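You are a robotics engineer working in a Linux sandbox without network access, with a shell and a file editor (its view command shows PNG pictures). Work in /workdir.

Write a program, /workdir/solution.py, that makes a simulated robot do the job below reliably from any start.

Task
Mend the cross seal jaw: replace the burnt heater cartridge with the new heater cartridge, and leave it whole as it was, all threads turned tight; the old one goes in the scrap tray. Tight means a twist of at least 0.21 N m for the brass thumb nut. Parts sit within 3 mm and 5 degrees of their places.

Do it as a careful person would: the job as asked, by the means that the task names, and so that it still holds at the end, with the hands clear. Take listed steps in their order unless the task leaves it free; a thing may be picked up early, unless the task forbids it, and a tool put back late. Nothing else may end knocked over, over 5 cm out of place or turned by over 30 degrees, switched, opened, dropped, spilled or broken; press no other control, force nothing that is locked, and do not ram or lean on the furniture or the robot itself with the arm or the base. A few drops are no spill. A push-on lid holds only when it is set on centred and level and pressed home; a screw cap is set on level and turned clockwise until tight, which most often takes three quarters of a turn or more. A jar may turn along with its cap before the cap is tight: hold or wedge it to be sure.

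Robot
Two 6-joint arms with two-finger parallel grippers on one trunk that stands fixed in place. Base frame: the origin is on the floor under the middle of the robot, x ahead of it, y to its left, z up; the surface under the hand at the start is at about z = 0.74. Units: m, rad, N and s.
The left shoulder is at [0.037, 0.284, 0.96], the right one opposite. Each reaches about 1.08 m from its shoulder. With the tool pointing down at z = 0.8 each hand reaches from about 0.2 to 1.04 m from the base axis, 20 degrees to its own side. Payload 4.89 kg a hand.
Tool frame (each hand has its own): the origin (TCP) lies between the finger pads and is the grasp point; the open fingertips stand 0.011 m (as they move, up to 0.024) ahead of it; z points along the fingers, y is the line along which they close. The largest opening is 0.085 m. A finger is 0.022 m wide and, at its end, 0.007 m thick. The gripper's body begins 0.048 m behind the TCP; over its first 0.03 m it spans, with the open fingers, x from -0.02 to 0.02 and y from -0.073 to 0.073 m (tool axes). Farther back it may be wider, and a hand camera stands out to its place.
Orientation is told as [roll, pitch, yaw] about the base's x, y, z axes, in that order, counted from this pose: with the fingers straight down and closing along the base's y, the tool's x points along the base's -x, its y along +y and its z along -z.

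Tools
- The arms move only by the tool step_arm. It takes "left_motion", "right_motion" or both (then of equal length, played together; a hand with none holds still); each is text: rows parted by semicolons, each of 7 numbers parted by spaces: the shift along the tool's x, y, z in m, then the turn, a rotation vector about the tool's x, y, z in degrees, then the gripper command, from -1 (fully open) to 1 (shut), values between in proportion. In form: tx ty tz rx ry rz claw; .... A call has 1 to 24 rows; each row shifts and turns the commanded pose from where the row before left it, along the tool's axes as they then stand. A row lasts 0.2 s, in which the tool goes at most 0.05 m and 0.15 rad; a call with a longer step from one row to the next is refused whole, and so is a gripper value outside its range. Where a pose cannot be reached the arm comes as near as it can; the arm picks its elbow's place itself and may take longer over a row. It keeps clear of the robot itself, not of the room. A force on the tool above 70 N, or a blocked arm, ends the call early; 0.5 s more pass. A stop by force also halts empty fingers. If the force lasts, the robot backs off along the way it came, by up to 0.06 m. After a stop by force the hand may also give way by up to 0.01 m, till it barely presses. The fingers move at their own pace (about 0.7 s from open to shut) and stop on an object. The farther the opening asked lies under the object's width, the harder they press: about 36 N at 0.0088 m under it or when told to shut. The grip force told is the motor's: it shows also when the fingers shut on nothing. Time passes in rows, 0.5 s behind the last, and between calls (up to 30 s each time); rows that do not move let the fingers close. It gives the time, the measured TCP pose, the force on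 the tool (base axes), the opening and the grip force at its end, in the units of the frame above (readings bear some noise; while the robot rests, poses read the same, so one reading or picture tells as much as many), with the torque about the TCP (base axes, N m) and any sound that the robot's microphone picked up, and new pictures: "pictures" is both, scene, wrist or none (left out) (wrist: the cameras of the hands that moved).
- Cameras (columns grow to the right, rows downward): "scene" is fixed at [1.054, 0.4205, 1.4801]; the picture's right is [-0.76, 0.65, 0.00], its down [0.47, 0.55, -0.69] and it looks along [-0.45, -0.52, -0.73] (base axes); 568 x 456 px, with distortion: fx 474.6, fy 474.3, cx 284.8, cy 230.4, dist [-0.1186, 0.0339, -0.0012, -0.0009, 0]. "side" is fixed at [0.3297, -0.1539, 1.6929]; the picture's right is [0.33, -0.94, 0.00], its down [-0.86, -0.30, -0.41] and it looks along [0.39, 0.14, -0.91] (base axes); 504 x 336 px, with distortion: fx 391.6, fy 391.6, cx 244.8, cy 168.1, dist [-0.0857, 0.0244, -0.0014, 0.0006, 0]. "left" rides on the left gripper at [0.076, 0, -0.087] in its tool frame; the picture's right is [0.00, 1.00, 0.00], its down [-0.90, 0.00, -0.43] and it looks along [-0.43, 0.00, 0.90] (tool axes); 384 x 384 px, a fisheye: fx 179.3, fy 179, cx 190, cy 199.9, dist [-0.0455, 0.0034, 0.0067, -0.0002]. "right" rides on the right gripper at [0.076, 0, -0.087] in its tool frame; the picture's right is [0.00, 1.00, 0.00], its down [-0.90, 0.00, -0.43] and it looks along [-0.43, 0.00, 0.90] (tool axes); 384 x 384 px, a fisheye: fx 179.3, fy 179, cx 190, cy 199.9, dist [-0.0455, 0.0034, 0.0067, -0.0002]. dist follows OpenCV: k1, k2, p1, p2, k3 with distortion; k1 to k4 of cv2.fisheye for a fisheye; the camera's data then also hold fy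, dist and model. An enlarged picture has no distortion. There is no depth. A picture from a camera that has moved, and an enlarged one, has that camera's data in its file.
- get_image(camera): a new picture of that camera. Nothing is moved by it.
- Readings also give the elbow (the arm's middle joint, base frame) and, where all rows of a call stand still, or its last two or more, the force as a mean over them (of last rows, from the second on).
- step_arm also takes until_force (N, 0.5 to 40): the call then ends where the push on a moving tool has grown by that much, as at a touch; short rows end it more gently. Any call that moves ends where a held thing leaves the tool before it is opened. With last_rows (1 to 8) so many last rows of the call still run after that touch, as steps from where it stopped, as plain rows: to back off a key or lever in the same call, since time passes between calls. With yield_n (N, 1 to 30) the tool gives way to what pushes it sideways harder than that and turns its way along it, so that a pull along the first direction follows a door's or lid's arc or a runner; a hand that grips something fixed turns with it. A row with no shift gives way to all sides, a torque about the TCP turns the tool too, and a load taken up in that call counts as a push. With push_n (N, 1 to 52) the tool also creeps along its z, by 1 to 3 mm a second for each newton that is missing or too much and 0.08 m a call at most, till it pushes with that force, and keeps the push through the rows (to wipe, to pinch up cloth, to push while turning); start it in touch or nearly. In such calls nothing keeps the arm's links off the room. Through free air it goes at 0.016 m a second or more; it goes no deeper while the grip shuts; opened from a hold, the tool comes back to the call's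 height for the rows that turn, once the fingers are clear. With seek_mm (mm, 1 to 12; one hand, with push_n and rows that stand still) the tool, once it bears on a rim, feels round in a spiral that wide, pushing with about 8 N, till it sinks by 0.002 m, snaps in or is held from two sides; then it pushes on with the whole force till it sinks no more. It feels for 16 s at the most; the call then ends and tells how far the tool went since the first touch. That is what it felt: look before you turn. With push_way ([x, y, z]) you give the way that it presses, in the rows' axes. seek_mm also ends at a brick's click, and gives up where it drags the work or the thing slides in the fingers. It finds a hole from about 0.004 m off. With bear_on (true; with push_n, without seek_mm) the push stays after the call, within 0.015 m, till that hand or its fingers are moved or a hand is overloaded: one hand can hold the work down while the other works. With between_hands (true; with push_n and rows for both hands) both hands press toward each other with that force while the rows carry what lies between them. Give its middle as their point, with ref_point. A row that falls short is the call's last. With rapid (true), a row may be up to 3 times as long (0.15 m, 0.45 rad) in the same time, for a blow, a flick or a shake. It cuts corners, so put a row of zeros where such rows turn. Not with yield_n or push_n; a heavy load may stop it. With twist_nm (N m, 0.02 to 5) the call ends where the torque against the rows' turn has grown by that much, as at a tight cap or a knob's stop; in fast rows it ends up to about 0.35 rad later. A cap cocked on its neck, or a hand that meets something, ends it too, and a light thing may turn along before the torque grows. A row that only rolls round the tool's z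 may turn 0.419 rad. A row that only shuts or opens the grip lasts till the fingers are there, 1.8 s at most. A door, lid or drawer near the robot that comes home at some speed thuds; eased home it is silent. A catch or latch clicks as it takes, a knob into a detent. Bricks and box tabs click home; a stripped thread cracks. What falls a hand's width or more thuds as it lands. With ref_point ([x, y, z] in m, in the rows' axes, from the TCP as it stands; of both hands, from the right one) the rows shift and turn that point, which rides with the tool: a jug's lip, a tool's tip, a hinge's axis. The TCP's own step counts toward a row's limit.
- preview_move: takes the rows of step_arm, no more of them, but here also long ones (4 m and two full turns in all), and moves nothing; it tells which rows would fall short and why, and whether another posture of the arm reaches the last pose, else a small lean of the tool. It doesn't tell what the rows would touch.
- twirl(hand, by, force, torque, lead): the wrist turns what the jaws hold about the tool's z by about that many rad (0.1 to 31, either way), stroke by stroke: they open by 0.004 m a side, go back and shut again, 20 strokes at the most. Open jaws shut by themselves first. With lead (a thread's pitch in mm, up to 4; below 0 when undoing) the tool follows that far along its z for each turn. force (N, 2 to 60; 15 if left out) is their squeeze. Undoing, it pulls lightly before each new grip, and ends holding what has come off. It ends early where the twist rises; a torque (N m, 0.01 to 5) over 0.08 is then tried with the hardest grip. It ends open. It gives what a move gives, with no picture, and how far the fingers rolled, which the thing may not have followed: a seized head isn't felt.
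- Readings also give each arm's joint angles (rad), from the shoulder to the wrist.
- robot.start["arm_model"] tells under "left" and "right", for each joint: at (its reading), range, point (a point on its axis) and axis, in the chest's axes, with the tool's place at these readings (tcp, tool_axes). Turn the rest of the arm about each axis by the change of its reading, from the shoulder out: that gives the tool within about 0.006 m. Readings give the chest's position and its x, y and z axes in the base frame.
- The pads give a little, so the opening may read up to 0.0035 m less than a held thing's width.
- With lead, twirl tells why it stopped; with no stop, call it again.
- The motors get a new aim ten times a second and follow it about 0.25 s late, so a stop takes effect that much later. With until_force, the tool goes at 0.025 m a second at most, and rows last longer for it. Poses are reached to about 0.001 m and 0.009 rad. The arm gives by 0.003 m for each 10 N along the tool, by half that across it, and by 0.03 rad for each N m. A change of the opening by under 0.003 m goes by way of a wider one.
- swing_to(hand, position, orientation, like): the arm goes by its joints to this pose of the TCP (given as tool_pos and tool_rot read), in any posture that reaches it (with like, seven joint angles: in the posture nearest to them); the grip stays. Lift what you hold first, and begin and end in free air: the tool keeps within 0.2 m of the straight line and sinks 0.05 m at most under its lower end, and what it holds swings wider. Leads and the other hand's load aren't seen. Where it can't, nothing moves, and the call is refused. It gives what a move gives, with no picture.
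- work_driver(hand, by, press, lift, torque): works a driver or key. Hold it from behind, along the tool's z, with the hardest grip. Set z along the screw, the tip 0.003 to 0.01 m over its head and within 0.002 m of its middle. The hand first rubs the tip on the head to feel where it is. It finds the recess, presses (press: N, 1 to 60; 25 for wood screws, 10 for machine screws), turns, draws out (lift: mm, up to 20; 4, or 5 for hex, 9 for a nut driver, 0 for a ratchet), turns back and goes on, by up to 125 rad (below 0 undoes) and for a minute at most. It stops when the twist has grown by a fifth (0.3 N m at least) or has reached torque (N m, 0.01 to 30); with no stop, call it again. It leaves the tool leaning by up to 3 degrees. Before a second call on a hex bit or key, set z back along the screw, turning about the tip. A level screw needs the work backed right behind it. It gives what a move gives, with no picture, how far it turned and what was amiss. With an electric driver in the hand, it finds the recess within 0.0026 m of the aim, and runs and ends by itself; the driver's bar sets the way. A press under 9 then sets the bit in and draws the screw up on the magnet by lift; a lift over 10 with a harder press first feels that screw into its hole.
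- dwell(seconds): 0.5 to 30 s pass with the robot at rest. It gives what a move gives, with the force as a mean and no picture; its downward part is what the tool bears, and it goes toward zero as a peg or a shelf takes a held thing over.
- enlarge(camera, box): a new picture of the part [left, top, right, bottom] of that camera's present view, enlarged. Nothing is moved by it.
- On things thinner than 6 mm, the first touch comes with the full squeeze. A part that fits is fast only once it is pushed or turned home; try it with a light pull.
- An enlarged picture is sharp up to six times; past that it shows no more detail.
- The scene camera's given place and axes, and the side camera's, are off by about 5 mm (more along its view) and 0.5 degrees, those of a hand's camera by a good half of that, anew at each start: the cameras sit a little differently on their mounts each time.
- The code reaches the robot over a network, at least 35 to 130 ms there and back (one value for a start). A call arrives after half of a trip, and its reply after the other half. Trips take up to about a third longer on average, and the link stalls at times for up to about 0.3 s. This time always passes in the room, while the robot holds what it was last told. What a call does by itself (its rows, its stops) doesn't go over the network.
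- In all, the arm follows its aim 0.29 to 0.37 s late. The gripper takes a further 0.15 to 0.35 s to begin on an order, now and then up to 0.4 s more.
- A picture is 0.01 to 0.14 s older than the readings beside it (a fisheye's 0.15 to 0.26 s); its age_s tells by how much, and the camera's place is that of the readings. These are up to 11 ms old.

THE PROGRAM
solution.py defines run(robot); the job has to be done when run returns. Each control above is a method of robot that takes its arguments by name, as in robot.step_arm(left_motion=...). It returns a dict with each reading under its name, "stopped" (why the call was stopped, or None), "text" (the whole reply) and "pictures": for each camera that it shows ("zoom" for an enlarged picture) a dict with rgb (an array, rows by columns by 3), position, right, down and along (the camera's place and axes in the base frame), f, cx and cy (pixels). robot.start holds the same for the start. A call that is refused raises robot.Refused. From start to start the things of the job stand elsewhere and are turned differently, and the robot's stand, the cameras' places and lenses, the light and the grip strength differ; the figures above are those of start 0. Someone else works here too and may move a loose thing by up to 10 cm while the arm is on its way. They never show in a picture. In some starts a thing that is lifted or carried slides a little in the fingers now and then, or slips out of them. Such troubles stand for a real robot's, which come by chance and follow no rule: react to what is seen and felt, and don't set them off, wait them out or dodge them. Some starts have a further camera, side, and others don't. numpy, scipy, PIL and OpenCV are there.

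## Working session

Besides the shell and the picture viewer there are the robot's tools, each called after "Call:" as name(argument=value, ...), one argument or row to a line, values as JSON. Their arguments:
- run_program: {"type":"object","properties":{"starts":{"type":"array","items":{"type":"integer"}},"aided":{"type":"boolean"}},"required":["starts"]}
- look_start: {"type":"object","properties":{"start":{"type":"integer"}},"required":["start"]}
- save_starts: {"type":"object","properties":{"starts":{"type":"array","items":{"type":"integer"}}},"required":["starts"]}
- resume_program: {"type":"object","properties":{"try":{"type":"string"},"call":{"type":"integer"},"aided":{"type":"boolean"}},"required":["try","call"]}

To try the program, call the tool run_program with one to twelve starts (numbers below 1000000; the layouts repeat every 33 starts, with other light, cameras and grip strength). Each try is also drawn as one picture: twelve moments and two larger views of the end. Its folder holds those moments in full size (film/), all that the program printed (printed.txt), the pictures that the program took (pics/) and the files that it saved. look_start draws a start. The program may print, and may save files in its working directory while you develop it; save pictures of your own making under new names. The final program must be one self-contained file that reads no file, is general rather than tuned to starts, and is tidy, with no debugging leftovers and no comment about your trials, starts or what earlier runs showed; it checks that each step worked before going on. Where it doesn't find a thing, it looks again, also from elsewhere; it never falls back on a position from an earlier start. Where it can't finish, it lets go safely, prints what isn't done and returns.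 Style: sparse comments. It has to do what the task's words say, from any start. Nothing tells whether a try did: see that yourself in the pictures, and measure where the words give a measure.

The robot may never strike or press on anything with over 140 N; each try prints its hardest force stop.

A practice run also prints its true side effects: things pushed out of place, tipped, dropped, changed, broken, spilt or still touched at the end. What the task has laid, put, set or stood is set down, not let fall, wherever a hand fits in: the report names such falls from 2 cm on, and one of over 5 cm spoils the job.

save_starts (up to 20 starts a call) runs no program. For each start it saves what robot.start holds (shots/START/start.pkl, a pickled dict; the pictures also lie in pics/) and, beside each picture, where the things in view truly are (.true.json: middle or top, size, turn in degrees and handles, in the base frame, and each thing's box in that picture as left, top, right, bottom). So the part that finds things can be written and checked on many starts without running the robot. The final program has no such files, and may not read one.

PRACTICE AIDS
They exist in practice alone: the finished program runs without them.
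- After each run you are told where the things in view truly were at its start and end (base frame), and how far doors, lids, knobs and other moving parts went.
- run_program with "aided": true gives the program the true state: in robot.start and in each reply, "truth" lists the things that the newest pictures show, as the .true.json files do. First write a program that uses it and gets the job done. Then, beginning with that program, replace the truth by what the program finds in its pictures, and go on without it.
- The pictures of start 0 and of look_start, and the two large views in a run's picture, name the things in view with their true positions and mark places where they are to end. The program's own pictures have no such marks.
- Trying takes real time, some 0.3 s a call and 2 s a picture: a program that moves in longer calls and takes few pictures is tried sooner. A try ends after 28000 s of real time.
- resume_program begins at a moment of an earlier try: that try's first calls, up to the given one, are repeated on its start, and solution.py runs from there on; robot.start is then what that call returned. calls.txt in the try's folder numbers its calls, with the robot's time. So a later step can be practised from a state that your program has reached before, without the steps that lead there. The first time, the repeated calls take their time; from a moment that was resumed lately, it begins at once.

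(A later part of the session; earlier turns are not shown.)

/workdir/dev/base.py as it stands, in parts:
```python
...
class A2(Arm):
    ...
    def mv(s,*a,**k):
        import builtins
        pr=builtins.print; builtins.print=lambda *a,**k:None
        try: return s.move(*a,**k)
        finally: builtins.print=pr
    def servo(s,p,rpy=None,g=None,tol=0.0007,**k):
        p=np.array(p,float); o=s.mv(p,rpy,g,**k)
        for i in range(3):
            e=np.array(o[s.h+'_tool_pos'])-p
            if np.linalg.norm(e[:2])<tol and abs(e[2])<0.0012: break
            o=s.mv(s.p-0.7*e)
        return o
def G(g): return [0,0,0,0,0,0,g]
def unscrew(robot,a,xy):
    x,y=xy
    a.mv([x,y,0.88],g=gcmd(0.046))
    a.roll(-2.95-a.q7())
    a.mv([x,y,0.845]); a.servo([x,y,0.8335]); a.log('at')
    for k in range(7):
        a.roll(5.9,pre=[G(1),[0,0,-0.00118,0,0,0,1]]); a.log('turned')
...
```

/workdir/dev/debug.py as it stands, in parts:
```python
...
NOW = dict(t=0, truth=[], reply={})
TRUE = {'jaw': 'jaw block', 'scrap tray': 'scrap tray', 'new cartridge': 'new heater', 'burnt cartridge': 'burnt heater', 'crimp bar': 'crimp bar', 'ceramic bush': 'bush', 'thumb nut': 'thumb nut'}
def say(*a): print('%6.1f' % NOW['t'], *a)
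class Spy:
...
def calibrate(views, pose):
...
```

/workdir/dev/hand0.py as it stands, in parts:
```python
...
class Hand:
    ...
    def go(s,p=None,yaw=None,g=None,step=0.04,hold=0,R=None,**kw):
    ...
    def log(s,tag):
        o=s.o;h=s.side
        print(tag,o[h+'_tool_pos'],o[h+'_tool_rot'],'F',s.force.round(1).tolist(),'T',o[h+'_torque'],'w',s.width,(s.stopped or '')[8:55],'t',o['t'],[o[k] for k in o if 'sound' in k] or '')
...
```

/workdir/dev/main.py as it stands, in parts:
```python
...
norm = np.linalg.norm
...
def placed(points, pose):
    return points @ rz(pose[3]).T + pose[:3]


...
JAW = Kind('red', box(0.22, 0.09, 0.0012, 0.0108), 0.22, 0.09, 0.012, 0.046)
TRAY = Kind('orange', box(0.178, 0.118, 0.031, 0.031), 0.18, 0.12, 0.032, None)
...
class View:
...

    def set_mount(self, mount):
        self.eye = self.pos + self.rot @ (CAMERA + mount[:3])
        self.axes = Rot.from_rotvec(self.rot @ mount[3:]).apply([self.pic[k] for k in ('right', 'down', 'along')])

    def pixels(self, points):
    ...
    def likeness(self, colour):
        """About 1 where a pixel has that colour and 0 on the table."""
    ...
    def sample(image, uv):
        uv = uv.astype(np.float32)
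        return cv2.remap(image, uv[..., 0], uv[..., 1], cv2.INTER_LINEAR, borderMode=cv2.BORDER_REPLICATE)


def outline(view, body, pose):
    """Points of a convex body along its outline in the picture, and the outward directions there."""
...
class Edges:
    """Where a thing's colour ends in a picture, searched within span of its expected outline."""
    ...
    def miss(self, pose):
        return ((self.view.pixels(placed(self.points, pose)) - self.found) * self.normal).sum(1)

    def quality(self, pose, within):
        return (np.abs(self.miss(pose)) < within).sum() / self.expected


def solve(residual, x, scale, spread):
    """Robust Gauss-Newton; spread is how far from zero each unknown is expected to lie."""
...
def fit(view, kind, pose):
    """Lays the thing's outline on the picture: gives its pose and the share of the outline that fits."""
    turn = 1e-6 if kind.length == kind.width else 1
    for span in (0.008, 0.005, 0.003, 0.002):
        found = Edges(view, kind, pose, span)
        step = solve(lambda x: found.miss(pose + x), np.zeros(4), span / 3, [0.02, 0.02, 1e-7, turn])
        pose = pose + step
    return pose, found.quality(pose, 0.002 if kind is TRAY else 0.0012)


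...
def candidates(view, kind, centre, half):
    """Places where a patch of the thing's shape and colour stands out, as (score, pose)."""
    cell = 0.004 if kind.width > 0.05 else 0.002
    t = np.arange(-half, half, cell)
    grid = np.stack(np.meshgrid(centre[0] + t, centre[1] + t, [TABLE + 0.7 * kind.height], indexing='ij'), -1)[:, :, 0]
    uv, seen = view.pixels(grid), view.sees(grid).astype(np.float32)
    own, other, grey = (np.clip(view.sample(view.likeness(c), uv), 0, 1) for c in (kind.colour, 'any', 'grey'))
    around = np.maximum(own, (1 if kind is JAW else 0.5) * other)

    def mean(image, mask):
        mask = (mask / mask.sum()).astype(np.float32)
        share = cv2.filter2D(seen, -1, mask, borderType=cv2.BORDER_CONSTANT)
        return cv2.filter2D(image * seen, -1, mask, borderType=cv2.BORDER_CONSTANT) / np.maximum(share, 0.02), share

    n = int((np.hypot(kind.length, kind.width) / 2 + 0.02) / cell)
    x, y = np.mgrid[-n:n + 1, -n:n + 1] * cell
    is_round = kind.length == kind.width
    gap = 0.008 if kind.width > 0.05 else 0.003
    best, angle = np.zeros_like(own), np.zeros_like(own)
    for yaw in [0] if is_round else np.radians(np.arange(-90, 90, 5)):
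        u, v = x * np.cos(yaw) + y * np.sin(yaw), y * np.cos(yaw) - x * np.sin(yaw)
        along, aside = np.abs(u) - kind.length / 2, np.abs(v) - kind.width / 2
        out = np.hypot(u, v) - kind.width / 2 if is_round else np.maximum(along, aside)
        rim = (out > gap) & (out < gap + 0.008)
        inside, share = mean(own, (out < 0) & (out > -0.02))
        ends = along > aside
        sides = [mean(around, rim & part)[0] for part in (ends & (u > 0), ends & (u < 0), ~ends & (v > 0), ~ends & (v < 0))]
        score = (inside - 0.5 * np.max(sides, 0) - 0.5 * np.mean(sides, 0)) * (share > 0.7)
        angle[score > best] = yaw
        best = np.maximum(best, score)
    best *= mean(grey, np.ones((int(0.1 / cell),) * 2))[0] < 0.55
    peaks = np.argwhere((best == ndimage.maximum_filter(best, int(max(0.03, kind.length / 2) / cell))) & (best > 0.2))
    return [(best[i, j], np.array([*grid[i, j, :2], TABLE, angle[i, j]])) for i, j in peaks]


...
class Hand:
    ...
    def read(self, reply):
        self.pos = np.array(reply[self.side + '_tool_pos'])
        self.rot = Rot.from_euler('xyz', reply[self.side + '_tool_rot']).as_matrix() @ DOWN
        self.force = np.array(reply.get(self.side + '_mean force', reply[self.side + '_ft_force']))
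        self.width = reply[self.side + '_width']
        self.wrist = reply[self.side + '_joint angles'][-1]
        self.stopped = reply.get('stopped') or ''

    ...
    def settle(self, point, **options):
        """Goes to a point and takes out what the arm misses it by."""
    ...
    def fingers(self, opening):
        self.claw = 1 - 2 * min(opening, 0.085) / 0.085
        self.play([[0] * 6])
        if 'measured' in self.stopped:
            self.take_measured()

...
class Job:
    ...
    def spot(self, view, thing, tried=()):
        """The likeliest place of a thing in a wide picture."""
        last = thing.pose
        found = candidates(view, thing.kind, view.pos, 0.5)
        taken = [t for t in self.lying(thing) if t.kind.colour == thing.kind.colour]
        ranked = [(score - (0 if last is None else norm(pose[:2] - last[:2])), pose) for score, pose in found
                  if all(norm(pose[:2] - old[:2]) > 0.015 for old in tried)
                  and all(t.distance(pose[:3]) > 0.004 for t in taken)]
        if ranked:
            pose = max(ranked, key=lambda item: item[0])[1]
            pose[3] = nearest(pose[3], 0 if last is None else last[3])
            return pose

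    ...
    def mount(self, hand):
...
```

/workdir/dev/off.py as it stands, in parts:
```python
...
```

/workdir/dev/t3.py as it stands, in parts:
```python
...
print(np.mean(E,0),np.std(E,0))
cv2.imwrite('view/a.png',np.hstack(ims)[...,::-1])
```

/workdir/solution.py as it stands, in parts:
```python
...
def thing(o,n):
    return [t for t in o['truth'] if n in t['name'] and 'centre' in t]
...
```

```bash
    def __init__(s, robot): s.r = robot; s.start = robot.start; s.Refused = robot.Refused
    def __getattr__(s, name):
        def call(**kw):
            o = getattr(s.r, name)(**kw)
            NOW.update(t=o.get('t', NOW['t']), truth=o.get('truth') or [], reply=o)
            st = o.get('stopped') or ''
            if st and 'as much as was asked' not in st and 'torque' not in st and 'on nothing' not in st: say('   STOP', st[:150])
            snd = [o[k] for k in o if 'sound' in k]
            if snd: say('   SOUND', snd)
            return o
        return call
def true_of(name, near):
    c = [t for t in NOW['truth'] if TRUE[name] in t['name'] and 'centre' in t]
    return min(c, key=lambda t: norm(np.array(t['centre'][:2]) - near[:2])) if c else None
def wrap(owner, name, after):
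    f = getattr(owner, name)
    def g(*a, **k):
        r = f(*a, **k); after(r, *a, **k); return r
    setattr(owner, name, g)
def _view(r, v, pic, hand):
    v.id = len(LOG['views'])
    LOG['views'].append(dict(pic=pic, pos=hand.pos, rot=hand.rot, width=hand.width, mount=hand.mount, wood=hand.wood, side=hand.side, truth=NOW['truth'], t=NOW['t'], held=hand.held and hand.held.name))
wrap(View, '__init__', _view)
_fit = fit
def fit(view, kind, pose, *a, **k):
    r = _fit(view, kind, pose, *a, **k); NOW['fit'] = r
    LOG['fits'].append(dict(view=view.id, kind=[n for n, v in globals().items() if v is kind and n.isupper()][:1], start=pose, result=r)); return r
_cal = calibrate
def calibrate(views, pose):
    r = _cal(views, pose); say('mount', r[0][:3] * 1000, r[0][3:] * 1000, 'q %.2f' % r[2]); return r
def _insp(r, job, hand, thing, pose, *a, **k):
    p, q = NOW['fit'][:2]; t = true_of(thing.name, p)
    e = '' if not t else 'err %s %.1f tilt %s' % (((p[:3] - t['centre']) * [1, 1, 0] @ hand.rot)[:2] * 1000, np.degrees(nearest(p[3] - np.radians(t['yaw']))) if thing.kind.length != thing.kind.width else 0, t['tilt'])
    say(' see v%d' % (len(LOG['views']) - 1), thing.name, '(%.3f %.3f %d)' % (p[0], p[1], np.degrees(p[3])), 'q %.2f' % q, 'moved %.1f' % (norm(p[:2] - pose[:2]) * 1000), e, '' if r is not None else 'REJECTED')
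wrap(Job, 'inspect', _insp)
def inhand(hand):
    th = hand.held; t = th and true_of(th.name, hand.pos)
    return '' if not t else 'in hand %s tilt %s' % ((np.array(t['centre']) - hand.pos) @ hand.rot * 1000, t['tilt'])
wrap(Job, 'lift', lambda r, job, hand, thing: say(' lifted', thing.name, 'w', hand.width, 'off', hand.offset * 1000, inhand(hand)))
wrap(Job, 'sink', lambda r, job, hand, z: say(' sink', r, 'dz %.1f' % ((hand.pos[2] - z) * 1000), 'F', hand.force, inhand(hand)))
wrap(Job, 'is_fast', lambda r, job, hand: say(' fast', r))
wrap(Job, 'set_down', lambda r, job, hand, pose: say(' down', r, '(%.3f %.3f)' % tuple(pose[:2])))
wrap(Job, 'screw_down', lambda r, job, hand, *a: say(' tight z %.4f' % hand.pos[2]))
wrap(Job, 'drag', lambda r, job, hand, target: say(' dragged', target * 1000))
_go = Hand.go
def go(hand, *a, **k):
    r = _go(hand, *a, **k)
    th = hand.held; t = th and true_of(th.name, hand.pos)
    if t:
        rel = (np.array(t['centre']) - hand.pos) @ hand.rot * 1000
        old = NOW.get('rel')
        if old and old[0] is th and (norm(rel - old[1]) > 2 or abs(t['tilt'] - old[2]) > 1): say('   SLID', th.name, old[1], '->', rel, 'tilt', t['tilt'], 'w', hand.width)
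        NOW['rel'] = (th, rel, t['tilt'])
    elif not th: NOW['rel'] = None
    return r
Hand.go = go
_attempt = Job.attempt
def attempt(job, step, *a):
    say('==', step.__name__, *[t.name for t in a]); return _attempt(job, step, *a)
Job.attempt = attempt
_run = run
def run(robot):
    try: _run(Spy(robot))
    except Exception: traceback.print_exc(file=__import__('sys').stdout)
    finally:
        pickle.dump(LOG, open('log.pkl', 'wb'))
        print('\n' * 2 + ' ' * 1900 + 'end')
EOF
cat > dev/off.py <<'EOF'
import sys,pickle,glob,types
sys.path.insert(0,'/workdir/dev')
from main import *
import main
np.set_printoptions(precision=2,suppress=True,linewidth=200)
def mk(d,wood=None,mount=None):
    h=types.SimpleNamespace(pos=d['pos'],rot=d['rot'],width=d['width'],mount=d.get('mount',np.zeros(6)) if mount is None else mount,wood=d.get('wood',wood))
    return View(d['pic'],h)
EOF
cat > dev/t4.py <<'EOF'
from off import *
import time
for f in sorted(glob.glob('runs/015_*/data.pkl')):
    D=pickle.load(open(f,'rb')); v=mk(D[0])
    for kind,name in ((JAW,'block'),(TRAY,'tray'),(NEW,'new')):
        t0=time.time(); c=sorted(candidates(v,kind,v.pos,0.5),key=lambda x:-x[0])
        T=[t for t in D[0]['truth'] if name in t['name'] and 'centre' in t][0]
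        print(f[9:17],name,[(round(float(s),2),((p[:2]-T['centre'][:2])*1000).round().tolist(),int(np.degrees(nearest(p[3]-np.radians(T['yaw']))))) for s,p in c[:3]],round(time.time()-t0,1))
EOF
PYTHONPATH=dev python3 dev/t4.py
```

```text
['chest position', 'chest axes'] [0.0, -0.0, 0.96] {'at': [0.16493, 0.03543, 0.0, 1.83678, 1.87221, 1.5708, 0.16476], 'range': [[-2.96706, 2.96706], [-1.65806, 1.95477], [0.0, 0.0], [0.03491, 2.86234], [-1.15192, 4.76475], [-2.96706, 2.96706], [-3.05433, 3.05433]], 'point': [[0.06, 0.42, 0.0], [0.0373, 0.2839, 0.0], [0.0373, 0.2839, 0.0], [0.0737, 0.4106, 0.4247], [0.443, 0.3492
['chest position', 'chest axes'] [-0.0001, 0.0002, 0.96] {'at': [-0.20159, 0.29426, 0.0, 1.51739, 1.81183, 1.5708, -0.20176], 'range': [[-2.96706, 2.96706], [-1.65806, 1.95477], [0.0, 0.0], [0.03491, 2.86234], [-1.15192, 4.76475], [-2.96706, 2.96706], [-3.05433, 3.05433]], 'point': [[0.06, 0.42, 0.0], [0.0876, 0.2848, 0.0], [0.0876, 0.2848, 0.0], [0.1822, 0.4378, 0.4067], [0.5551, 0.5
['chest position', 'chest axes'] [0.0, -0.0001, 0.9603] {'at': [0.23021, 0.25848, 0.0, 1.5605, 1.81881, 1.57027, 0.23003], 'range': [[-2.96706, 2.96706], [-1.65806, 1.95477], [0.0, 0.0], [0.03491, 2.86234], [-1.15192, 4.76475], [-2.96706, 2.96706], [-3.05433, 3.05433]], 'point': [[0.06, 0.42, 0.0], [0.0285, 0.2856, 0.0], [0.0285, 0.2856, 0.0], [0.1642, 0.3884, 0.4109], [0.5341, 0.301Traceback (most recent call last):
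  File "/workdir/dev/t4.py", line 1, in <module>
    from off import *
  File "/workdir/dev/off.py", line 3, in <module>
    from main import *
  File "/workdir/dev/main.py", line 7, in <module>
    import cv2
ModuleNotFoundError: No module named 'cv2'
```

```bash
cd /workdir && echo $PYTHONPATH; python3 dev/t4.py
```

```text
start102 block [(0.59, [-1.0, -3.0], -1)] 2.7Traceback (most recent call last):
  File "/workdir/dev/t4.py", line 7, in <module>
    T=[t for t in D[0]['truth'] if name in t['name'] and 'centre' in t][0]
      ~~~~~~~~~~~~~~~~~~~~~~~~~~~~~~~~~~~~~~~~~~~~~~~~~~~~~~~~~~~~~~~~~^^^
IndexError: list index out of range
```

```bash
cd /workdir && sed -i "s/T=\[t for t in D\[0\]\['truth'\] if name in t\['name'\] and 'centre' in t\]\[0\]/T=([t for d in D for t in d['truth'] if name in t['name'] and 'centre' in t]+[dict(centre=[0,0],yaw=0)])[0]/" dev/t4.py && python3 dev/t4.py
```

```text
start102 block [(0.59, [-1.0, -3.0], -1)] 2.3
start102 tray [(0.51, [1.0, -6.0], -15)] 2.3
start102 new [(0.64, [-4.0, 1.0], -3), (0.34, [440.0, -9.0], -78), (0.25, [70.0, -247.0], 17)] 10.2
start104 block [(0.57, [2.0, 0.0], 0)] 2.2
start104 tray [(0.87, [4.0, -2.0], 0)] 2.5
start104 new [(0.72, [-1.0, 0.0], -1), (0.66, [141.0, -114.0], -46), (0.53, [279.0, -480.0], 28)] 10.1
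start105 block [(0.64, [3.0, -5.0], 0)] 2.4
start105 tray [(0.64, [3.0, -5.0], 0)] 2.3
start105 new [(0.81, [-1.0, -1.0], -3), (0.49, [165.0, -385.0], 82), (0.45, [177.0, -163.0], 1)] 9.5
start107 block [(0.53, [-3.0, -4.0], 0)] 2.2
start107 tray [(0.56, [1.0, -6.0], 0)] 2.2
start107 new [(0.79, [-3.0, -2.0], -2), (0.43, [229.0, -214.0], 8), (0.41, [259.0, -82.0], 2)] 8.7
start109 block [(0.48, [0.0, -1.0], 0)] 1.6
start109 tray [(0.33, [-62.0, 3.0], -5)] 1.7
start109 new [(0.72, [-1.0, 1.0], 1), (0.29, [155.0, 81.0], -24), (0.27, [-113.0, -99.0], 56)] 7.4
start110 block [(0.64, [-1.0, -3.0], -1)] 1.7
start110 tray [(0.63, [-5.0, -2.0], 0)] 1.7
start110 new [(0.75, [-7.0, -1.0], -2), (0.5, [365.0, -95.0], -62), (0.41, [385.0, 125.0], 52)] 8.6
start117 block [(0.6, [-1.0, -3.0], 1)] 1.7
start117 tray [(0.57, [-1.0, 1.0], -5)] 1.6
start117 new [(0.8, [-2.0, -2.0], -2), (0.32, [180.0, -72.0], -2), (0.31, [240.0, -66.0], -2)] 7.0
start119 block [(0.55, [3.0, -1.0], 0)] 1.7
start119 tray [(0.71, [-2.0, 2.0], -1)] 1.5
start119 new [(0.78, [2.0, 0.0], 1), (0.53, [-268.0, -52.0], 85), (0.35, [304.0, -226.0], 31)] 7.5
```

```bash
cd /workdir && python3 - <<'EOF'
s=open('dev/main.py').read()
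a=s.index("    def mean(image, mask):"); b=s.index("    n = int((np.hypot(kind.length")
s=s[:a]+'''    def mean(image, mask):
        return cv2.filter2D(image, -1, (mask / mask.sum()).astype(np.float32), borderType=cv2.BORDER_CONSTANT)

'''+s[b:]
s=s.replace("cell = 0.004 if kind.width > 0.05 else 0.002","cell = 0.004 if kind.width > 0.05 else 0.0025")
s=s.replace("(np.clip(view.sample(view.likeness(c), uv), 0, 1) for c","(np.clip(view.sample(view.likeness(c), uv), 0, 1) * seen for c")
s=s.replace("around = np.maximum(own, (1 if kind is JAW else 0.5) * other)","around = np.maximum(own, (1 if kind is JAW else 0.5) * other) + 0.3 * (1 - seen)")
s=s.replace("inside, share = mean(own, (out < 0) & (out > -0.02))","inside = mean(own, (out < 0) & (out > -0.02))")
s=s.replace("mean(around, rim & part)[0]","mean(around, rim & part)").replace("score = (inside - 0.5 * np.max(sides, 0) - 0.5 * np.mean(sides, 0)) * (share > 0.7)","score = inside - 0.5 * np.max(sides, 0) - 0.5 * np.mean(sides, 0)")
s=s.replace("best *= mean(grey, np.ones((int(0.1 / cell),) * 2))[0] < 0.55","best *= mean(grey + 0.7 * (1 - seen), np.ones((int(0.1 / cell),) * 2)) < 0.55")
s=s.replace("np.arange(-90, 90, 5)","np.arange(-90, 90, 6)").replace("candidates(view, thing.kind, view.pos, 0.5)","candidates(view, thing.kind, view.pos, 0.45)")
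open('dev/main.py','w').write(s)
EOF
python3 dev/t4.py | grep -v block; cat > dev/mk.sh <<'EOF'
cd /workdir && cat dev/main.py dev/debug.py "$@" > solution.py
EOF
sh dev/mk.sh
```

```text
start102 tray [(0.36, [-15.0, -6.0], 0)] 0.8
start102 new [(0.64, [-5.0, -1.0], 0), (0.29, [425.0, -16.0], 53), (0.25, [83.0, -236.0], 47)] 2.1
start104 tray [(0.87, [4.0, -2.0], 0)] 0.6
start104 new [(0.7, [-3.0, -0.0], 1), (0.47, [280.0, -480.0], 25), (0.37, [137.0, -108.0], -52)] 1.9
start105 tray [(0.64, [3.0, -5.0], 0)] 0.8
start105 new [(0.51, [-5.0, -2.0], 1), (0.43, [135.0, -377.0], 79), (0.42, [110.0, -370.0], 73)] 2.0
start107 tray [(0.56, [1.0, -6.0], 0)] 0.7
start107 new [(0.8, [-3.0, -0.0], 2), (0.3, [257.0, -98.0], 8), (0.25, [169.0, -163.0], 20)] 2.0
start109 tray [(0.27, [-66.0, -1.0], 0)] 0.7
start109 new [(0.71, [-0.0, 1.0], -1), (0.31, [190.0, 11.0], 40), (0.3, [-423.0, -282.0], 63)] 2.0
start110 tray [(0.63, [-5.0, -2.0], 0)] 0.8
start110 new [(0.76, [-7.0, -1.0], 0), (0.32, [361.0, -91.0], -61), (0.28, [381.0, 109.0], 47)] 2.6
start117 tray [(0.58, [-1.0, 1.0], -5)] 0.9
start117 new [(0.79, [-2.0, -1.0], 0), (0.32, [181.0, -71.0], 0), (0.28, [213.0, -68.0], -6)] 2.7
start119 tray [(0.71, [-2.0, 2.0], 1)] 0.8
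start119 new [(0.71, [1.0, 1.0], 1), (0.46, [-266.0, -49.0], 85), (0.31, [361.0, 3.0], 67)] 2.6
```

Call:
run_program(
  starts=[0],
  aided=true,
)

```text
start 0: the program ran to its end; ended at 40 s after 23 calls; force stops 0; side effects: none; picture: runs/019_start0/film.png
truly, at the start (base frame, m): spare jaw block middle [0.658, 0.058, 0.78], turned -164.0 degrees; new heater cartridge middle [0.725, 0.19, 0.746], turned -22.0 degrees; ribbed crimp bar middle [0.658, 0.058, 0.784], turned -164.0 degrees; ceramic bush middle [0.723, 0.077, 0.798], turned -164.0 degrees; ceramic bush middle [0.592, 0.04, 0.798], turned -164.0 degrees; brass thumb nut middle [0.723, 0.077, 0.814], turned -164.0 degrees; brass thumb nut middle [0.592, 0.04, 0.814], turned -164.0 degrees; scrap tray top [0.795, -0.2, 0.744], turned -90.0 degrees; scrap tray middle [0.795, -0.2, 0.756], turned -90.0 degrees
truly, at the end (base frame, m): spare jaw block middle [0.658, 0.058, 0.78], turned -164.0 degrees; new heater cartridge middle [0.725, 0.19, 0.746], turned -22.0 degrees; ribbed crimp bar middle [0.658, 0.058, 0.784], turned -164.0 degrees; ceramic bush middle [0.723, 0.077, 0.798], turned -164.0 degrees; ceramic bush middle [0.592, 0.04, 0.798], turned -164.0 degrees; brass thumb nut middle [0.723, 0.077, 0.814], turned -164.0 degrees; brass thumb nut middle [0.592, 0.04, 0.814], turned -164.0 degrees; scrap tray top [0.795, -0.2, 0.744], turned -90.0 degrees
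== survey
  12.8  see v2 jaw (0.655 0.058 16) q 0.57 moved 3.3 err [3.1 1. ] 0.1 tilt 0 REJECTED
  17.9  see v4 jaw (0.655 0.058 16) q 0.57 moved 4.8 err [2.9 1.3] 0.1 tilt 0 REJECTED
Stopped: the jaw was not found. Not done: find the jaw; bring the jaw within reach; take off the thumb nut; take off the thumb nut; take off the ceramic bush; take off the ceramic bush; take off the crimp bar; put the burnt cartridge in the scrap tray; fit the new cartridge; fit the crimp bar; fit the ceramic bush; fit the ceramic bush; fit the thumb nut; fit the thumb nut; put the jaw back where it stood.


                                                                                                                                                                                                                                                                                                                                                                                                                                                                                                                                                                                                                                                                                                                                                                                                                                                                                                                                                                                                                                                                                                                                                                                                                                                                                                                                                                                                                                                                                                                                                                                                                                                                                                                                                                                                                                                                            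                                                                                                end
```

```bash
cd /workdir && python3 - <<'EOF'
s=open('dev/main.py').read()
s=s.replace("""        step = solve(lambda x: found.miss(pose + x), np.zeros(4), span / 3, [0.02, 0.02, 1e-7, turn])
        pose = pose + step
    return pose, found.quality(pose, 0.002 if kind is TRAY else 0.0012)""","""        pose = pose + solve(lambda x: found.miss(pose + x), np.zeros(4), span / 3, [0.02, 0.02, height, turn])
    return np.array([*pose[:2], z, pose[3]]), found.quality(pose, 0.002 if kind is TRAY else 0.0012)""")
s=s.replace("""    turn = 1e-6 if kind.length == kind.width else 1
""","""    turn = 1e-6 if kind.length == kind.width else 1
    z, height = pose[2], 1e-7 if view.calibrated or kind.width < 0.05 else 0.003
""")
s=s.replace("""    def set_mount(self, mount):
""","""    def set_mount(self, mount):
        self.calibrated = mount.any()
""")
open('dev/main.py','w').write(s)
s=open('dev/debug.py').read()
s=s.replace("        print('\\n' * 2 + ' ' * 1900 + 'end')\n","")
open('dev/debug.py','w').write(s)
EOF
sh dev/mk.sh
```

```text
(no output)
```

Call:
run_program(
  starts=[0],
  aided=true,
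)

```text
start 0: the program ran to its end; ended at 470 s after 298 calls; force stops 0; side effects: none; picture: runs/020_start0/film.png
truly, at the start (base frame, m): spare jaw block middle [0.658, 0.058, 0.78], turned -164.0 degrees; new heater cartridge middle [0.725, 0.19, 0.746], turned -22.0 degrees; ribbed crimp bar middle [0.658, 0.058, 0.784], turned -164.0 degrees; ceramic bush middle [0.723, 0.077, 0.798], turned -164.0 degrees; ceramic bush middle [0.592, 0.04, 0.798], turned -164.0 degrees; brass thumb nut middle [0.723, 0.077, 0.814], turned -164.0 degrees; brass thumb nut middle [0.592, 0.04, 0.814], turned -164.0 degrees; scrap tray top [0.795, -0.2, 0.744], turned -90.0 degrees; scrap tray middle [0.795, -0.2, 0.756], turned -90.0 degrees
truly, at the end (base frame, m): spare jaw block middle [0.657, 0.06, 0.78], turned -164.0 degrees; new heater cartridge middle [0.729, 0.191, 0.746], turned -24.0 degrees; ribbed crimp bar middle [0.632, -0.06, 0.748], turned -163.0 degrees; ceramic bush middle [0.76, -0.021, 0.748], turned -163.0 degrees; ceramic bush middle [0.556, 0.14, 0.748], turned -164.0 degrees; brass thumb nut middle [0.82, 0.11, 0.748], turned -38.0 degrees; brass thumb nut middle [0.495, 0.003, 0.748], turned -36.0 degrees; burnt heater cartridge middle [0.675, 0.191, 0.747], turned 107.0 degrees; scrap tray top [0.795, -0.2, 0.744], turned -90.0 degrees
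28.8  fast False
 250.1  lifted thumb nut w 0.0293 off [ 0.  -0.  26.3] in hand [ 0.5  0.3 17.2] tilt 1
 260.9  down True (0.820 0.110)
 260.9 == take_off ceramic bush
 264.8  see v12 jaw (0.657 0.060 16) q 0.99 moved 1.6 err [0.3 0. ] 0.3 tilt 0 
 278.5  lifted ceramic bush w 0.0221 off [ 0.5  0.  25.7] in hand [-0.3  0.2 18.2] tilt 0
 287.7  down True (0.555 0.140)
 287.7 == take_off ceramic bush
 289.9  see v13 jaw (0.657 0.060 16) q 0.92 moved 0.3 err [ 0.4 -0.3] 0.4 tilt 0 
 302.3  lifted ceramic bush w 0.0218 off [-0.3  0.  26.3] in hand [ 0.1  0.3 18.1] tilt 0
 311.4  down True (0.760 -0.020)
 311.4 == take_off crimp bar
 313.3  see v14 jaw (0.656 0.060 16) q 0.99 moved 0.7 err [0.6 0.3] 0.3 tilt 0 
 327.9  lifted crimp bar w 0.0341 off [ 0.6 -0.  26.6] in hand [-0.2  0.5 18.4] tilt 0
 337.2  down True (0.630 -0.060)
 337.2 == scrap
 340.1  see v15 jaw (0.656 0.060 16) q 0.99 moved 0.1 err [0.7 0.2] 0.3 tilt 0 
 354.8  lifted burnt cartridge w 0.0122 off [-0.5 -0.  28.2] in hand [-1.   0.1 22.5] tilt 0
 366.1  down True (0.610 0.200)
 376.5  see v17 burnt cartridge (0.611 0.200 -69) q 1.00 moved 1.0 err [0.1 0.4] -0.1 tilt 0 
the fingers missed the burnt cartridge; trying again
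 393.8  see v18 burnt cartridge (0.611 0.200 -69) q 0.00 moved 0.0 err [ 31.4 -56.1] 3.9 tilt 78 REJECTED
 403.1  see v20 burnt cartridge (0.675 0.192 -73) q 0.82 moved 4.1 err [0.4 0.4] -0.4 tilt 78 
 404.6  see v21 burnt cartridge (0.675 0.192 -73) q 0.76 moved 0.1 err [0.5 0.5] -0.4 tilt 78 
the fingers met something on the way to the burnt cartridge; trying again
 416.8  see v22 burnt cartridge (0.675 0.192 -73) q 0.80 moved 0.2 err [0.3 0.6] -0.5 tilt 78 
the fingers met something on the way to the burnt cartridge; trying again
 428.6  see v23 burnt cartridge (0.675 0.192 -73) q 0.78 moved 0.3 err [0.6 0.4] -0.4 tilt 78 
the fingers met something on the way to the burnt cartridge; trying again
 440.5  see v24 burnt cartridge (0.675 0.192 -73) q 0.81 moved 0.1 err [0.5 0.4] -0.4 tilt 78 
the fingers met something on the way to the burnt cartridge; trying again
 452.6  see v25 burnt cartridge (0.675 0.192 -73) q 0.79 moved 0.1 err [0.5 0.3] -0.4 tilt 78 
the fingers met something on the way to the burnt cartridge; trying again
Stopped: it went wrong again and again. Not done: put the burnt cartridge in the scrap tray; fit the new cartridge; fit the crimp bar; fit the ceramic bush; fit the ceramic bush; fit the thumb nut; fit the thumb nut; put the jaw back where it stood.
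```

```bash
cd /workdir; head -22 runs/020_start0/printed.txt; cat > dev/vs.py <<'EOF'
# contact sheet of logged views: vs.py run cols size ids...
from off import *
L=pickle.load(open(glob.glob(f'runs/{sys.argv[1]}*/log.pkl')[0],'rb')); cols,size=int(sys.argv[2]),int(sys.argv[3])
ims=[]
for i in map(int,sys.argv[4:]):
    d=L['views'][i]; im=cv2.resize(d['pic']['rgb'],(size,size),interpolation=cv2.INTER_AREA if size<384 else cv2.INTER_CUBIC); v=mk(d)
    for f in L['fits']:
        if f['view']==i and f['kind']:
            k=getattr(main,f['kind'][0]); p=f['result'][0]; pts,_=outline(v,k.body,p)
            for u in v.pixels(placed(pts[::2],p)): cv2.circle(im,tuple(np.round((u+0.5)*size/384-0.5).astype(int).tolist()),0,(0,255,0),-1)
    cv2.putText(im,str(i),(3,14),0,0.5,(255,255,0),1); ims.append(im)
ims+=[ims[0]*0]*(-len(ims)%cols)
cv2.imwrite('view/a.png',np.vstack([np.hstack(ims[i:i+cols]) for i in range(0,len(ims),cols)])[...,::-1])
EOF
python3 dev/vs.py 020 3 384 16 17 18 19 20 21
```

```text
   0.0 == survey
  11.8  see v2 jaw (0.656 0.060 16) q 1.00 moved 3.7 err [1.8 2.2] 0.0 tilt 0 
  28.8 mount [ 0.7 -1.   6.8] [ 0.4 -6.8  3.2] q 0.93
  28.8 == bring_near
  28.8 == take_off thumb nut
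  33.1  see v10 jaw (0.657 0.059 15) q 0.99 moved 0.1 err [0.9 1. ] -0.1 tilt 0 
 115.8  fast False
 130.6  lifted thumb nut w 0.029 off [-0.8 -0.  26.3] in hand [ 1.  0. 17.] tilt 0
 141.5  down True (0.495 0.005)
 141.5 == take_off thumb nut
 145.3  see v11 jaw (0.657 0.059 15) q 0.95 moved 0.6 err [-0.3 -0.6] -0.3 tilt 0 
 228.8  fast False
 250.1  lifted thumb nut w 0.0293 off [ 0.  -0.  26.3] in hand [ 0.5  0.3 17.2] tilt 1
 260.9  down True (0.820 0.110)
 260.9 == take_off ceramic bush
 264.8  see v12 jaw (0.657 0.060 16) q 0.99 moved 1.6 err [0.3 0. ] 0.3 tilt 0 
 278.5  lifted ceramic bush w 0.0221 off [ 0.5  0.  25.7] in hand [-0.3  0.2 18.2] tilt 0
 287.7  down True (0.555 0.140)
 287.7 == take_off ceramic bush
 289.9  see v13 jaw (0.657 0.060 16) q 0.92 moved 0.3 err [ 0.4 -0.3] 0.4 tilt 0 
 302.3  lifted ceramic bush w 0.0218 off [-0.3  0.  26.3] in hand [ 0.1  0.3 18.1] tilt 0
 311.4  down True (0.760 -0.020)
```

View /workdir/view/a.png

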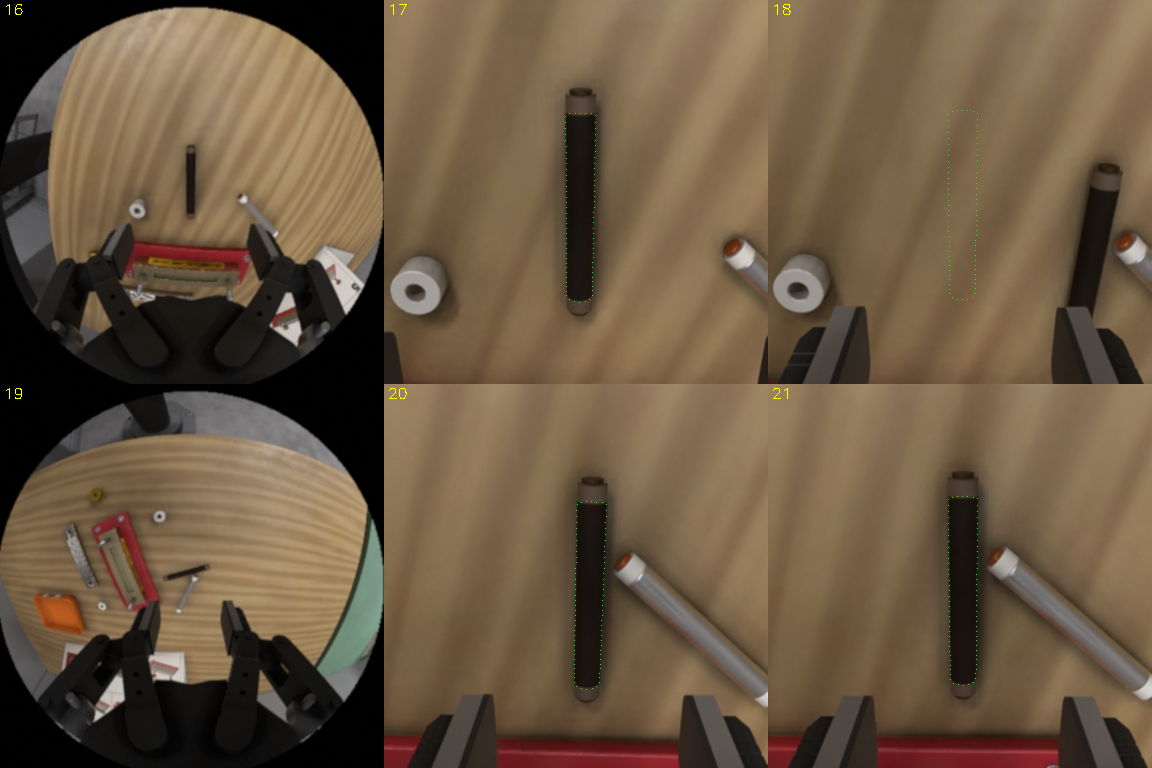

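```bash
cd /workdir && awk '$2>365 && $2<395' runs/020_start0/calls.txt; ls runs/020_start0/film; python3 - <<'EOF'
import pickle
L=pickle.load(open('runs/020_start0/log.pkl','rb'))
for i in (16,17,18):
    d=L['views'][i]; print(d['t'],d['pos'],d['width'],d['rot'][:,2],[(t['name'],t['centre'],t['yaw'],t['tilt']) for t in d['truth'] if 'heater' in t['name'] and 'centre' in t])
EOF
```

```text
218 366.1 s step_arm
219 367.2 s step_arm
220 368.7 s step_arm
221 370.7 s step_arm
222 372.2 s step_arm
223 376.5 s step_arm
224 376.6 s get_image
225 376.7 s enlarge
226 377.9 s step_arm
227 379.4 s step_arm
228 380.4 s step_arm
229 381.9 s step_arm
230 383.9 s step_arm
231 384.8 s step_arm
232 385.8 s step_arm
233 387.3 s step_arm
234 388.9 s step_arm
235 390.2 s step_arm
236 391.6 s step_arm
237 392.5 s step_arm
238 393.8 s step_arm
239 393.9 s enlarge
00_0s.png
01_28s.png
02_50s.png
03_71s.png
04_93s.png
05_120s.png
06_160s.png
07_205s.png
08_253s.png
09_316s.png
10_392s.png
11_470s.png
376.5 [0.6101 0.2022 0.8691] 0.0856 [-1.86480071e-03 -7.22850587e-04 -9.99998000e-01] [('new heater cartridge', [0.725, 0.19, 0.746], -22.0, 0), ('burnt heater cartridge', [0.611, 0.2, 0.746], 111.0, 0)]
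376.5 [0.6101 0.2022 0.8691] 0.0856 [-1.86480071e-03 -7.22850587e-04 -9.99998000e-01] [('new heater cartridge', [0.725, 0.19, 0.746], -22.0, 0), ('burnt heater cartridge', [0.611, 0.2, 0.746], 111.0, 0)]
393.8 [0.6094 0.2019 0.8696] 0.047 [-1.86839164e-03 -7.13517587e-04 -9.99998000e-01] [('new heater cartridge', [0.727, 0.191, 0.746], -24.0, 0), ('burnt heater cartridge', [0.675, 0.191, 0.747], 107.0, 78)]
```

```bash
cd /workdir && cat > dev/x1.py <<'EOF'
def run(robot):
    robot=Spy(robot); h=Hand(robot,'right'); h.claw=1-2*0.03/0.085
    def st(tag):
        print(tag,h.pos*1000,h.width,h.force,h.stopped[:80],[(t['centre'],t['yaw'],t['tilt']) for t in NOW['truth'] if 'burnt' in t['name'] and 'centre' in t])
    h.go(); st('0')
    h.settle([0.611,0.2,0.768],step=0.005,until_force=6); st('settle')
    h.go([0.611,0.2,0.766]); st('go')
    h.fingers(0); st('shut'); h.go(); st('still'); h.go(); st('still')
    h.fingers(0.03); st('open'); h.go(); st('still')
EOF
sh dev/mk.sh dev/x1.py
```

```text
(no output)
```

Call:
resume_program(
  try="020_start0",
  call=229,
  aided=true,
)

```text
start 0: the program ran to its end; ended at 393 s after 10 calls; force stops 0; side effects: none; picture: runs/021_start0/film.png
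truly, at the start (base frame, m): spare jaw block middle [0.658, 0.058, 0.78], turned -164.0 degrees; new heater cartridge middle [0.725, 0.19, 0.746], turned -22.0 degrees; ribbed crimp bar middle [0.658, 0.058, 0.784], turned -164.0 degrees; ceramic bush middle [0.723, 0.077, 0.798], turned -164.0 degrees; ceramic bush middle [0.592, 0.04, 0.798], turned -164.0 degrees; brass thumb nut middle [0.723, 0.077, 0.814], turned -164.0 degrees; brass thumb nut middle [0.592, 0.04, 0.814], turned -164.0 degrees; scrap tray top [0.795, -0.2, 0.744], turned -90.0 degrees; scrap tray middle [0.795, -0.2, 0.756], turned -90.0 degrees
truly, at the end (base frame, m): spare jaw block middle [0.657, 0.059, 0.78], turned -164.0 degrees; new heater cartridge middle [0.725, 0.19, 0.746], turned -22.0 degrees; ribbed crimp bar middle [0.657, 0.059, 0.784], turned -164.0 degrees; ceramic bush middle [0.723, 0.077, 0.798], turned -164.0 degrees; ceramic bush middle [0.592, 0.04, 0.798], turned -164.0 degrees; brass thumb nut middle [0.723, 0.077, 0.814], turned -164.0 degrees; brass thumb nut middle [0.496, 0.004, 0.748], turned -36.0 degrees; scrap tray top [0.795, -0.2, 0.744], turned -90.0 degrees; scrap tray middle [0.795, -0.2, 0.756], turned -90.0 degrees
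0 [611.8 200.3 793.8] 0.0301 [-0.2 -0.3  0.1]  []
settle [611.3 199.5 767.6] 0.0301 [ 0.8  0.2 -0.2]  []
go [611.3 199.7 765.6] 0.0301 [0.6 0.8 0. ]  []
shut [611.9 200.2 765.2] 0.0 [-0.   0.  -0.3]  []
still [611.9 200.2 765.2] 0.0 [-0.1 -0.1  0. ]  []
still [611.9 200.2 765.2] 0.0 [-0.1 -0.2 -0.1]  []
open [611.9 200.2 765.2] 0.0297 [ 0.1 -0.1  0. ]  []
still [611.9 200.2 765.2] 0.0297 [ 0.2 -0.1 -0.1]  []
```

```bash
cd /workdir && python3 - <<'EOF'
s=open('dev/debug.py').read()
s=s.replace("def say(*a): print('%6.1f' % NOW['t'], *a)","""import builtins
FILE = open('log.txt', 'w')
def say(*a): builtins.print('%6.1f' % NOW['t'], *a, file=FILE, flush=True)
def print(*a): say('PRINT', *a); builtins.print(*[str(x)[:110] for x in a])
SEEN = {}
def watch(o, name):
    hands = [np.array(o[h + '_tool_pos']) for h in ('left', 'right') if h + '_tool_pos' in o]
    groups = {}
    for t in o.get('truth') or []:
        if 'centre' in t: groups.setdefault(t['name'], []).append(t)
    for n, ts in groups.items():
        old = SEEN.setdefault(n, [])
        for t in ts:
            c = np.array(t['centre'])
            if not old or (len(old) < 2 and ('nut' in n or 'bush' in n) and norm(old[0][0] - c) > 0.05): old.append([c, t['tilt'], t['yaw']]); continue
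            k = min(old, key=lambda e: norm(e[0] - c)); d = min(norm(h - c) for h in hands)
            if norm(k[0] - c) > 0.004 and (d > 0.035 or c[2] < 0.75 and k[0][2] < 0.75): say('   MOVED', n, k[0] * 1000, k[2], '->', c * 1000, t['yaw'], 'tilt', t['tilt'], 'hand at %.0f mm' % (d * 1000), name)
            k[:] = c, t['tilt'], t['yaw']""")
s=s.replace("            st = o.get('stopped') or ''\n","            st = o.get('stopped') or ''; watch(o, name)\n")
s=s.replace("traceback.print_exc(file=__import__('sys').stdout)","builtins.print(traceback.format_exc()); say(traceback.format_exc())")
s=s.replace("_go = Hand.go\n","""_fingers = Hand.fingers
def fingers(hand, opening):
    _fingers(hand, opening)
    if opening == 0 and hand.pos[2] < 0.77: say(' shut', hand.side, hand.pos * 1000, hand.width, hand.force)
Hand.fingers = fingers
_go = Hand.go
""")
open('dev/debug.py','w').write(s)
EOF
sh dev/mk.sh; cat > dev/t5.py <<'EOF'
from off import *
L=pickle.load(open(glob.glob(f'runs/{sys.argv[1]}*/log.pkl')[0],'rb'))
V=[mk(d,mount=np.zeros(6)) for d in L['views'][3:10]]; pose=L['fits'][0]['result'][0]
m,p,q=calibrate(V,pose); print(m*1000,p*1000,q)
for v in V:
    v.set_mount(m); r,qq=fit(v,JAW,p); print(((r-p)[:3]@v.rot)*1000,(r-p)[3]*1000,qq)
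# with focal length and plate shape free
f0=[v.pic['f'] for v in V]
def misses(x):
    out=[]
    for v,f,e in zip(V,f0,found):
        v.set_mount(x[4:10]); v.pic['f']=f*(1+x[10]); q=e.points.copy(); q[:,0]*=1+x[11]/0.11; q[:,1]*=1+x[12]/0.045; q[:,2]+=np.where(q[:,2]>0.006,x[13],x[14])
        out.append(((v.pixels(placed(q,p+x[:4]))-e.found)*e.normal).sum(1))
    return np.concatenate(out)
for free in ([0,0,0,0,0],[1,0,0,0,0],[0,1,1,1,1],[1,1,1,1,1]):
    x=np.r_[np.zeros(4),m,np.zeros(5)]; found=[Edges(v,JAW,p,0.002) for v in V if v.set_mount(m) is None]
    x=solve(misses,x,0.0005,[1,1,1e-7,1]+[0.003]*3+[0.005]*3+[0.02 if k else 1e-7 for k in free]); print(x*1000,(np.median(np.abs(misses(x)))*1000).round(3))
    for v,f in zip(V,f0): v.pic['f']=f
EOF
python3 dev/t5.py 020
```

```text
[ 0.71 -0.97  6.84  0.41 -6.85  3.21] [656.9   58.88 740.   275.98] 0.925531914893617
[0.1 0.  0. ] 0.2539343971366681 0.9932432432432432
[-0.1  -0.46 -0.  ] -1.4476432931942451 0.9893617021276596
[-0.02  0.04  0.  ] 1.3133760244663506 0.9918032786885246
[ 0.16  0.11 -0.  ] 0.0717479979923108 1.0
[-0.1  -0.12 -0.  ] -0.19819137143467502 0.9926470588235294
[-0.01 -0.16 -0.  ] 0.02441288093307792 0.9885057471264368
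[-0.1   0.16  0.  ] -1.2428779782389099 1.0
[-0.   -0.    0.    0.    0.71 -0.97  6.84  0.4  -6.85  3.21  0.    0.   -0.   -0.    0.  ] 0.16
[-0.   -0.    0.    0.01  0.71 -0.97  6.82  0.4  -6.83  3.2   0.07  0.   -0.   -0.    0.  ] 0.161
[ 0.17  0.03  0.    1.27  0.26 -0.83  0.5   1.36 -5.6   1.94  0.    0.15  0.09  5.78  8.75] 0.108
[ 0.16  0.03  0.    1.31  0.29 -0.84  0.5   1.32 -5.39  1.88  0.91  0.15  0.09  5.6   8.56] 0.108
```

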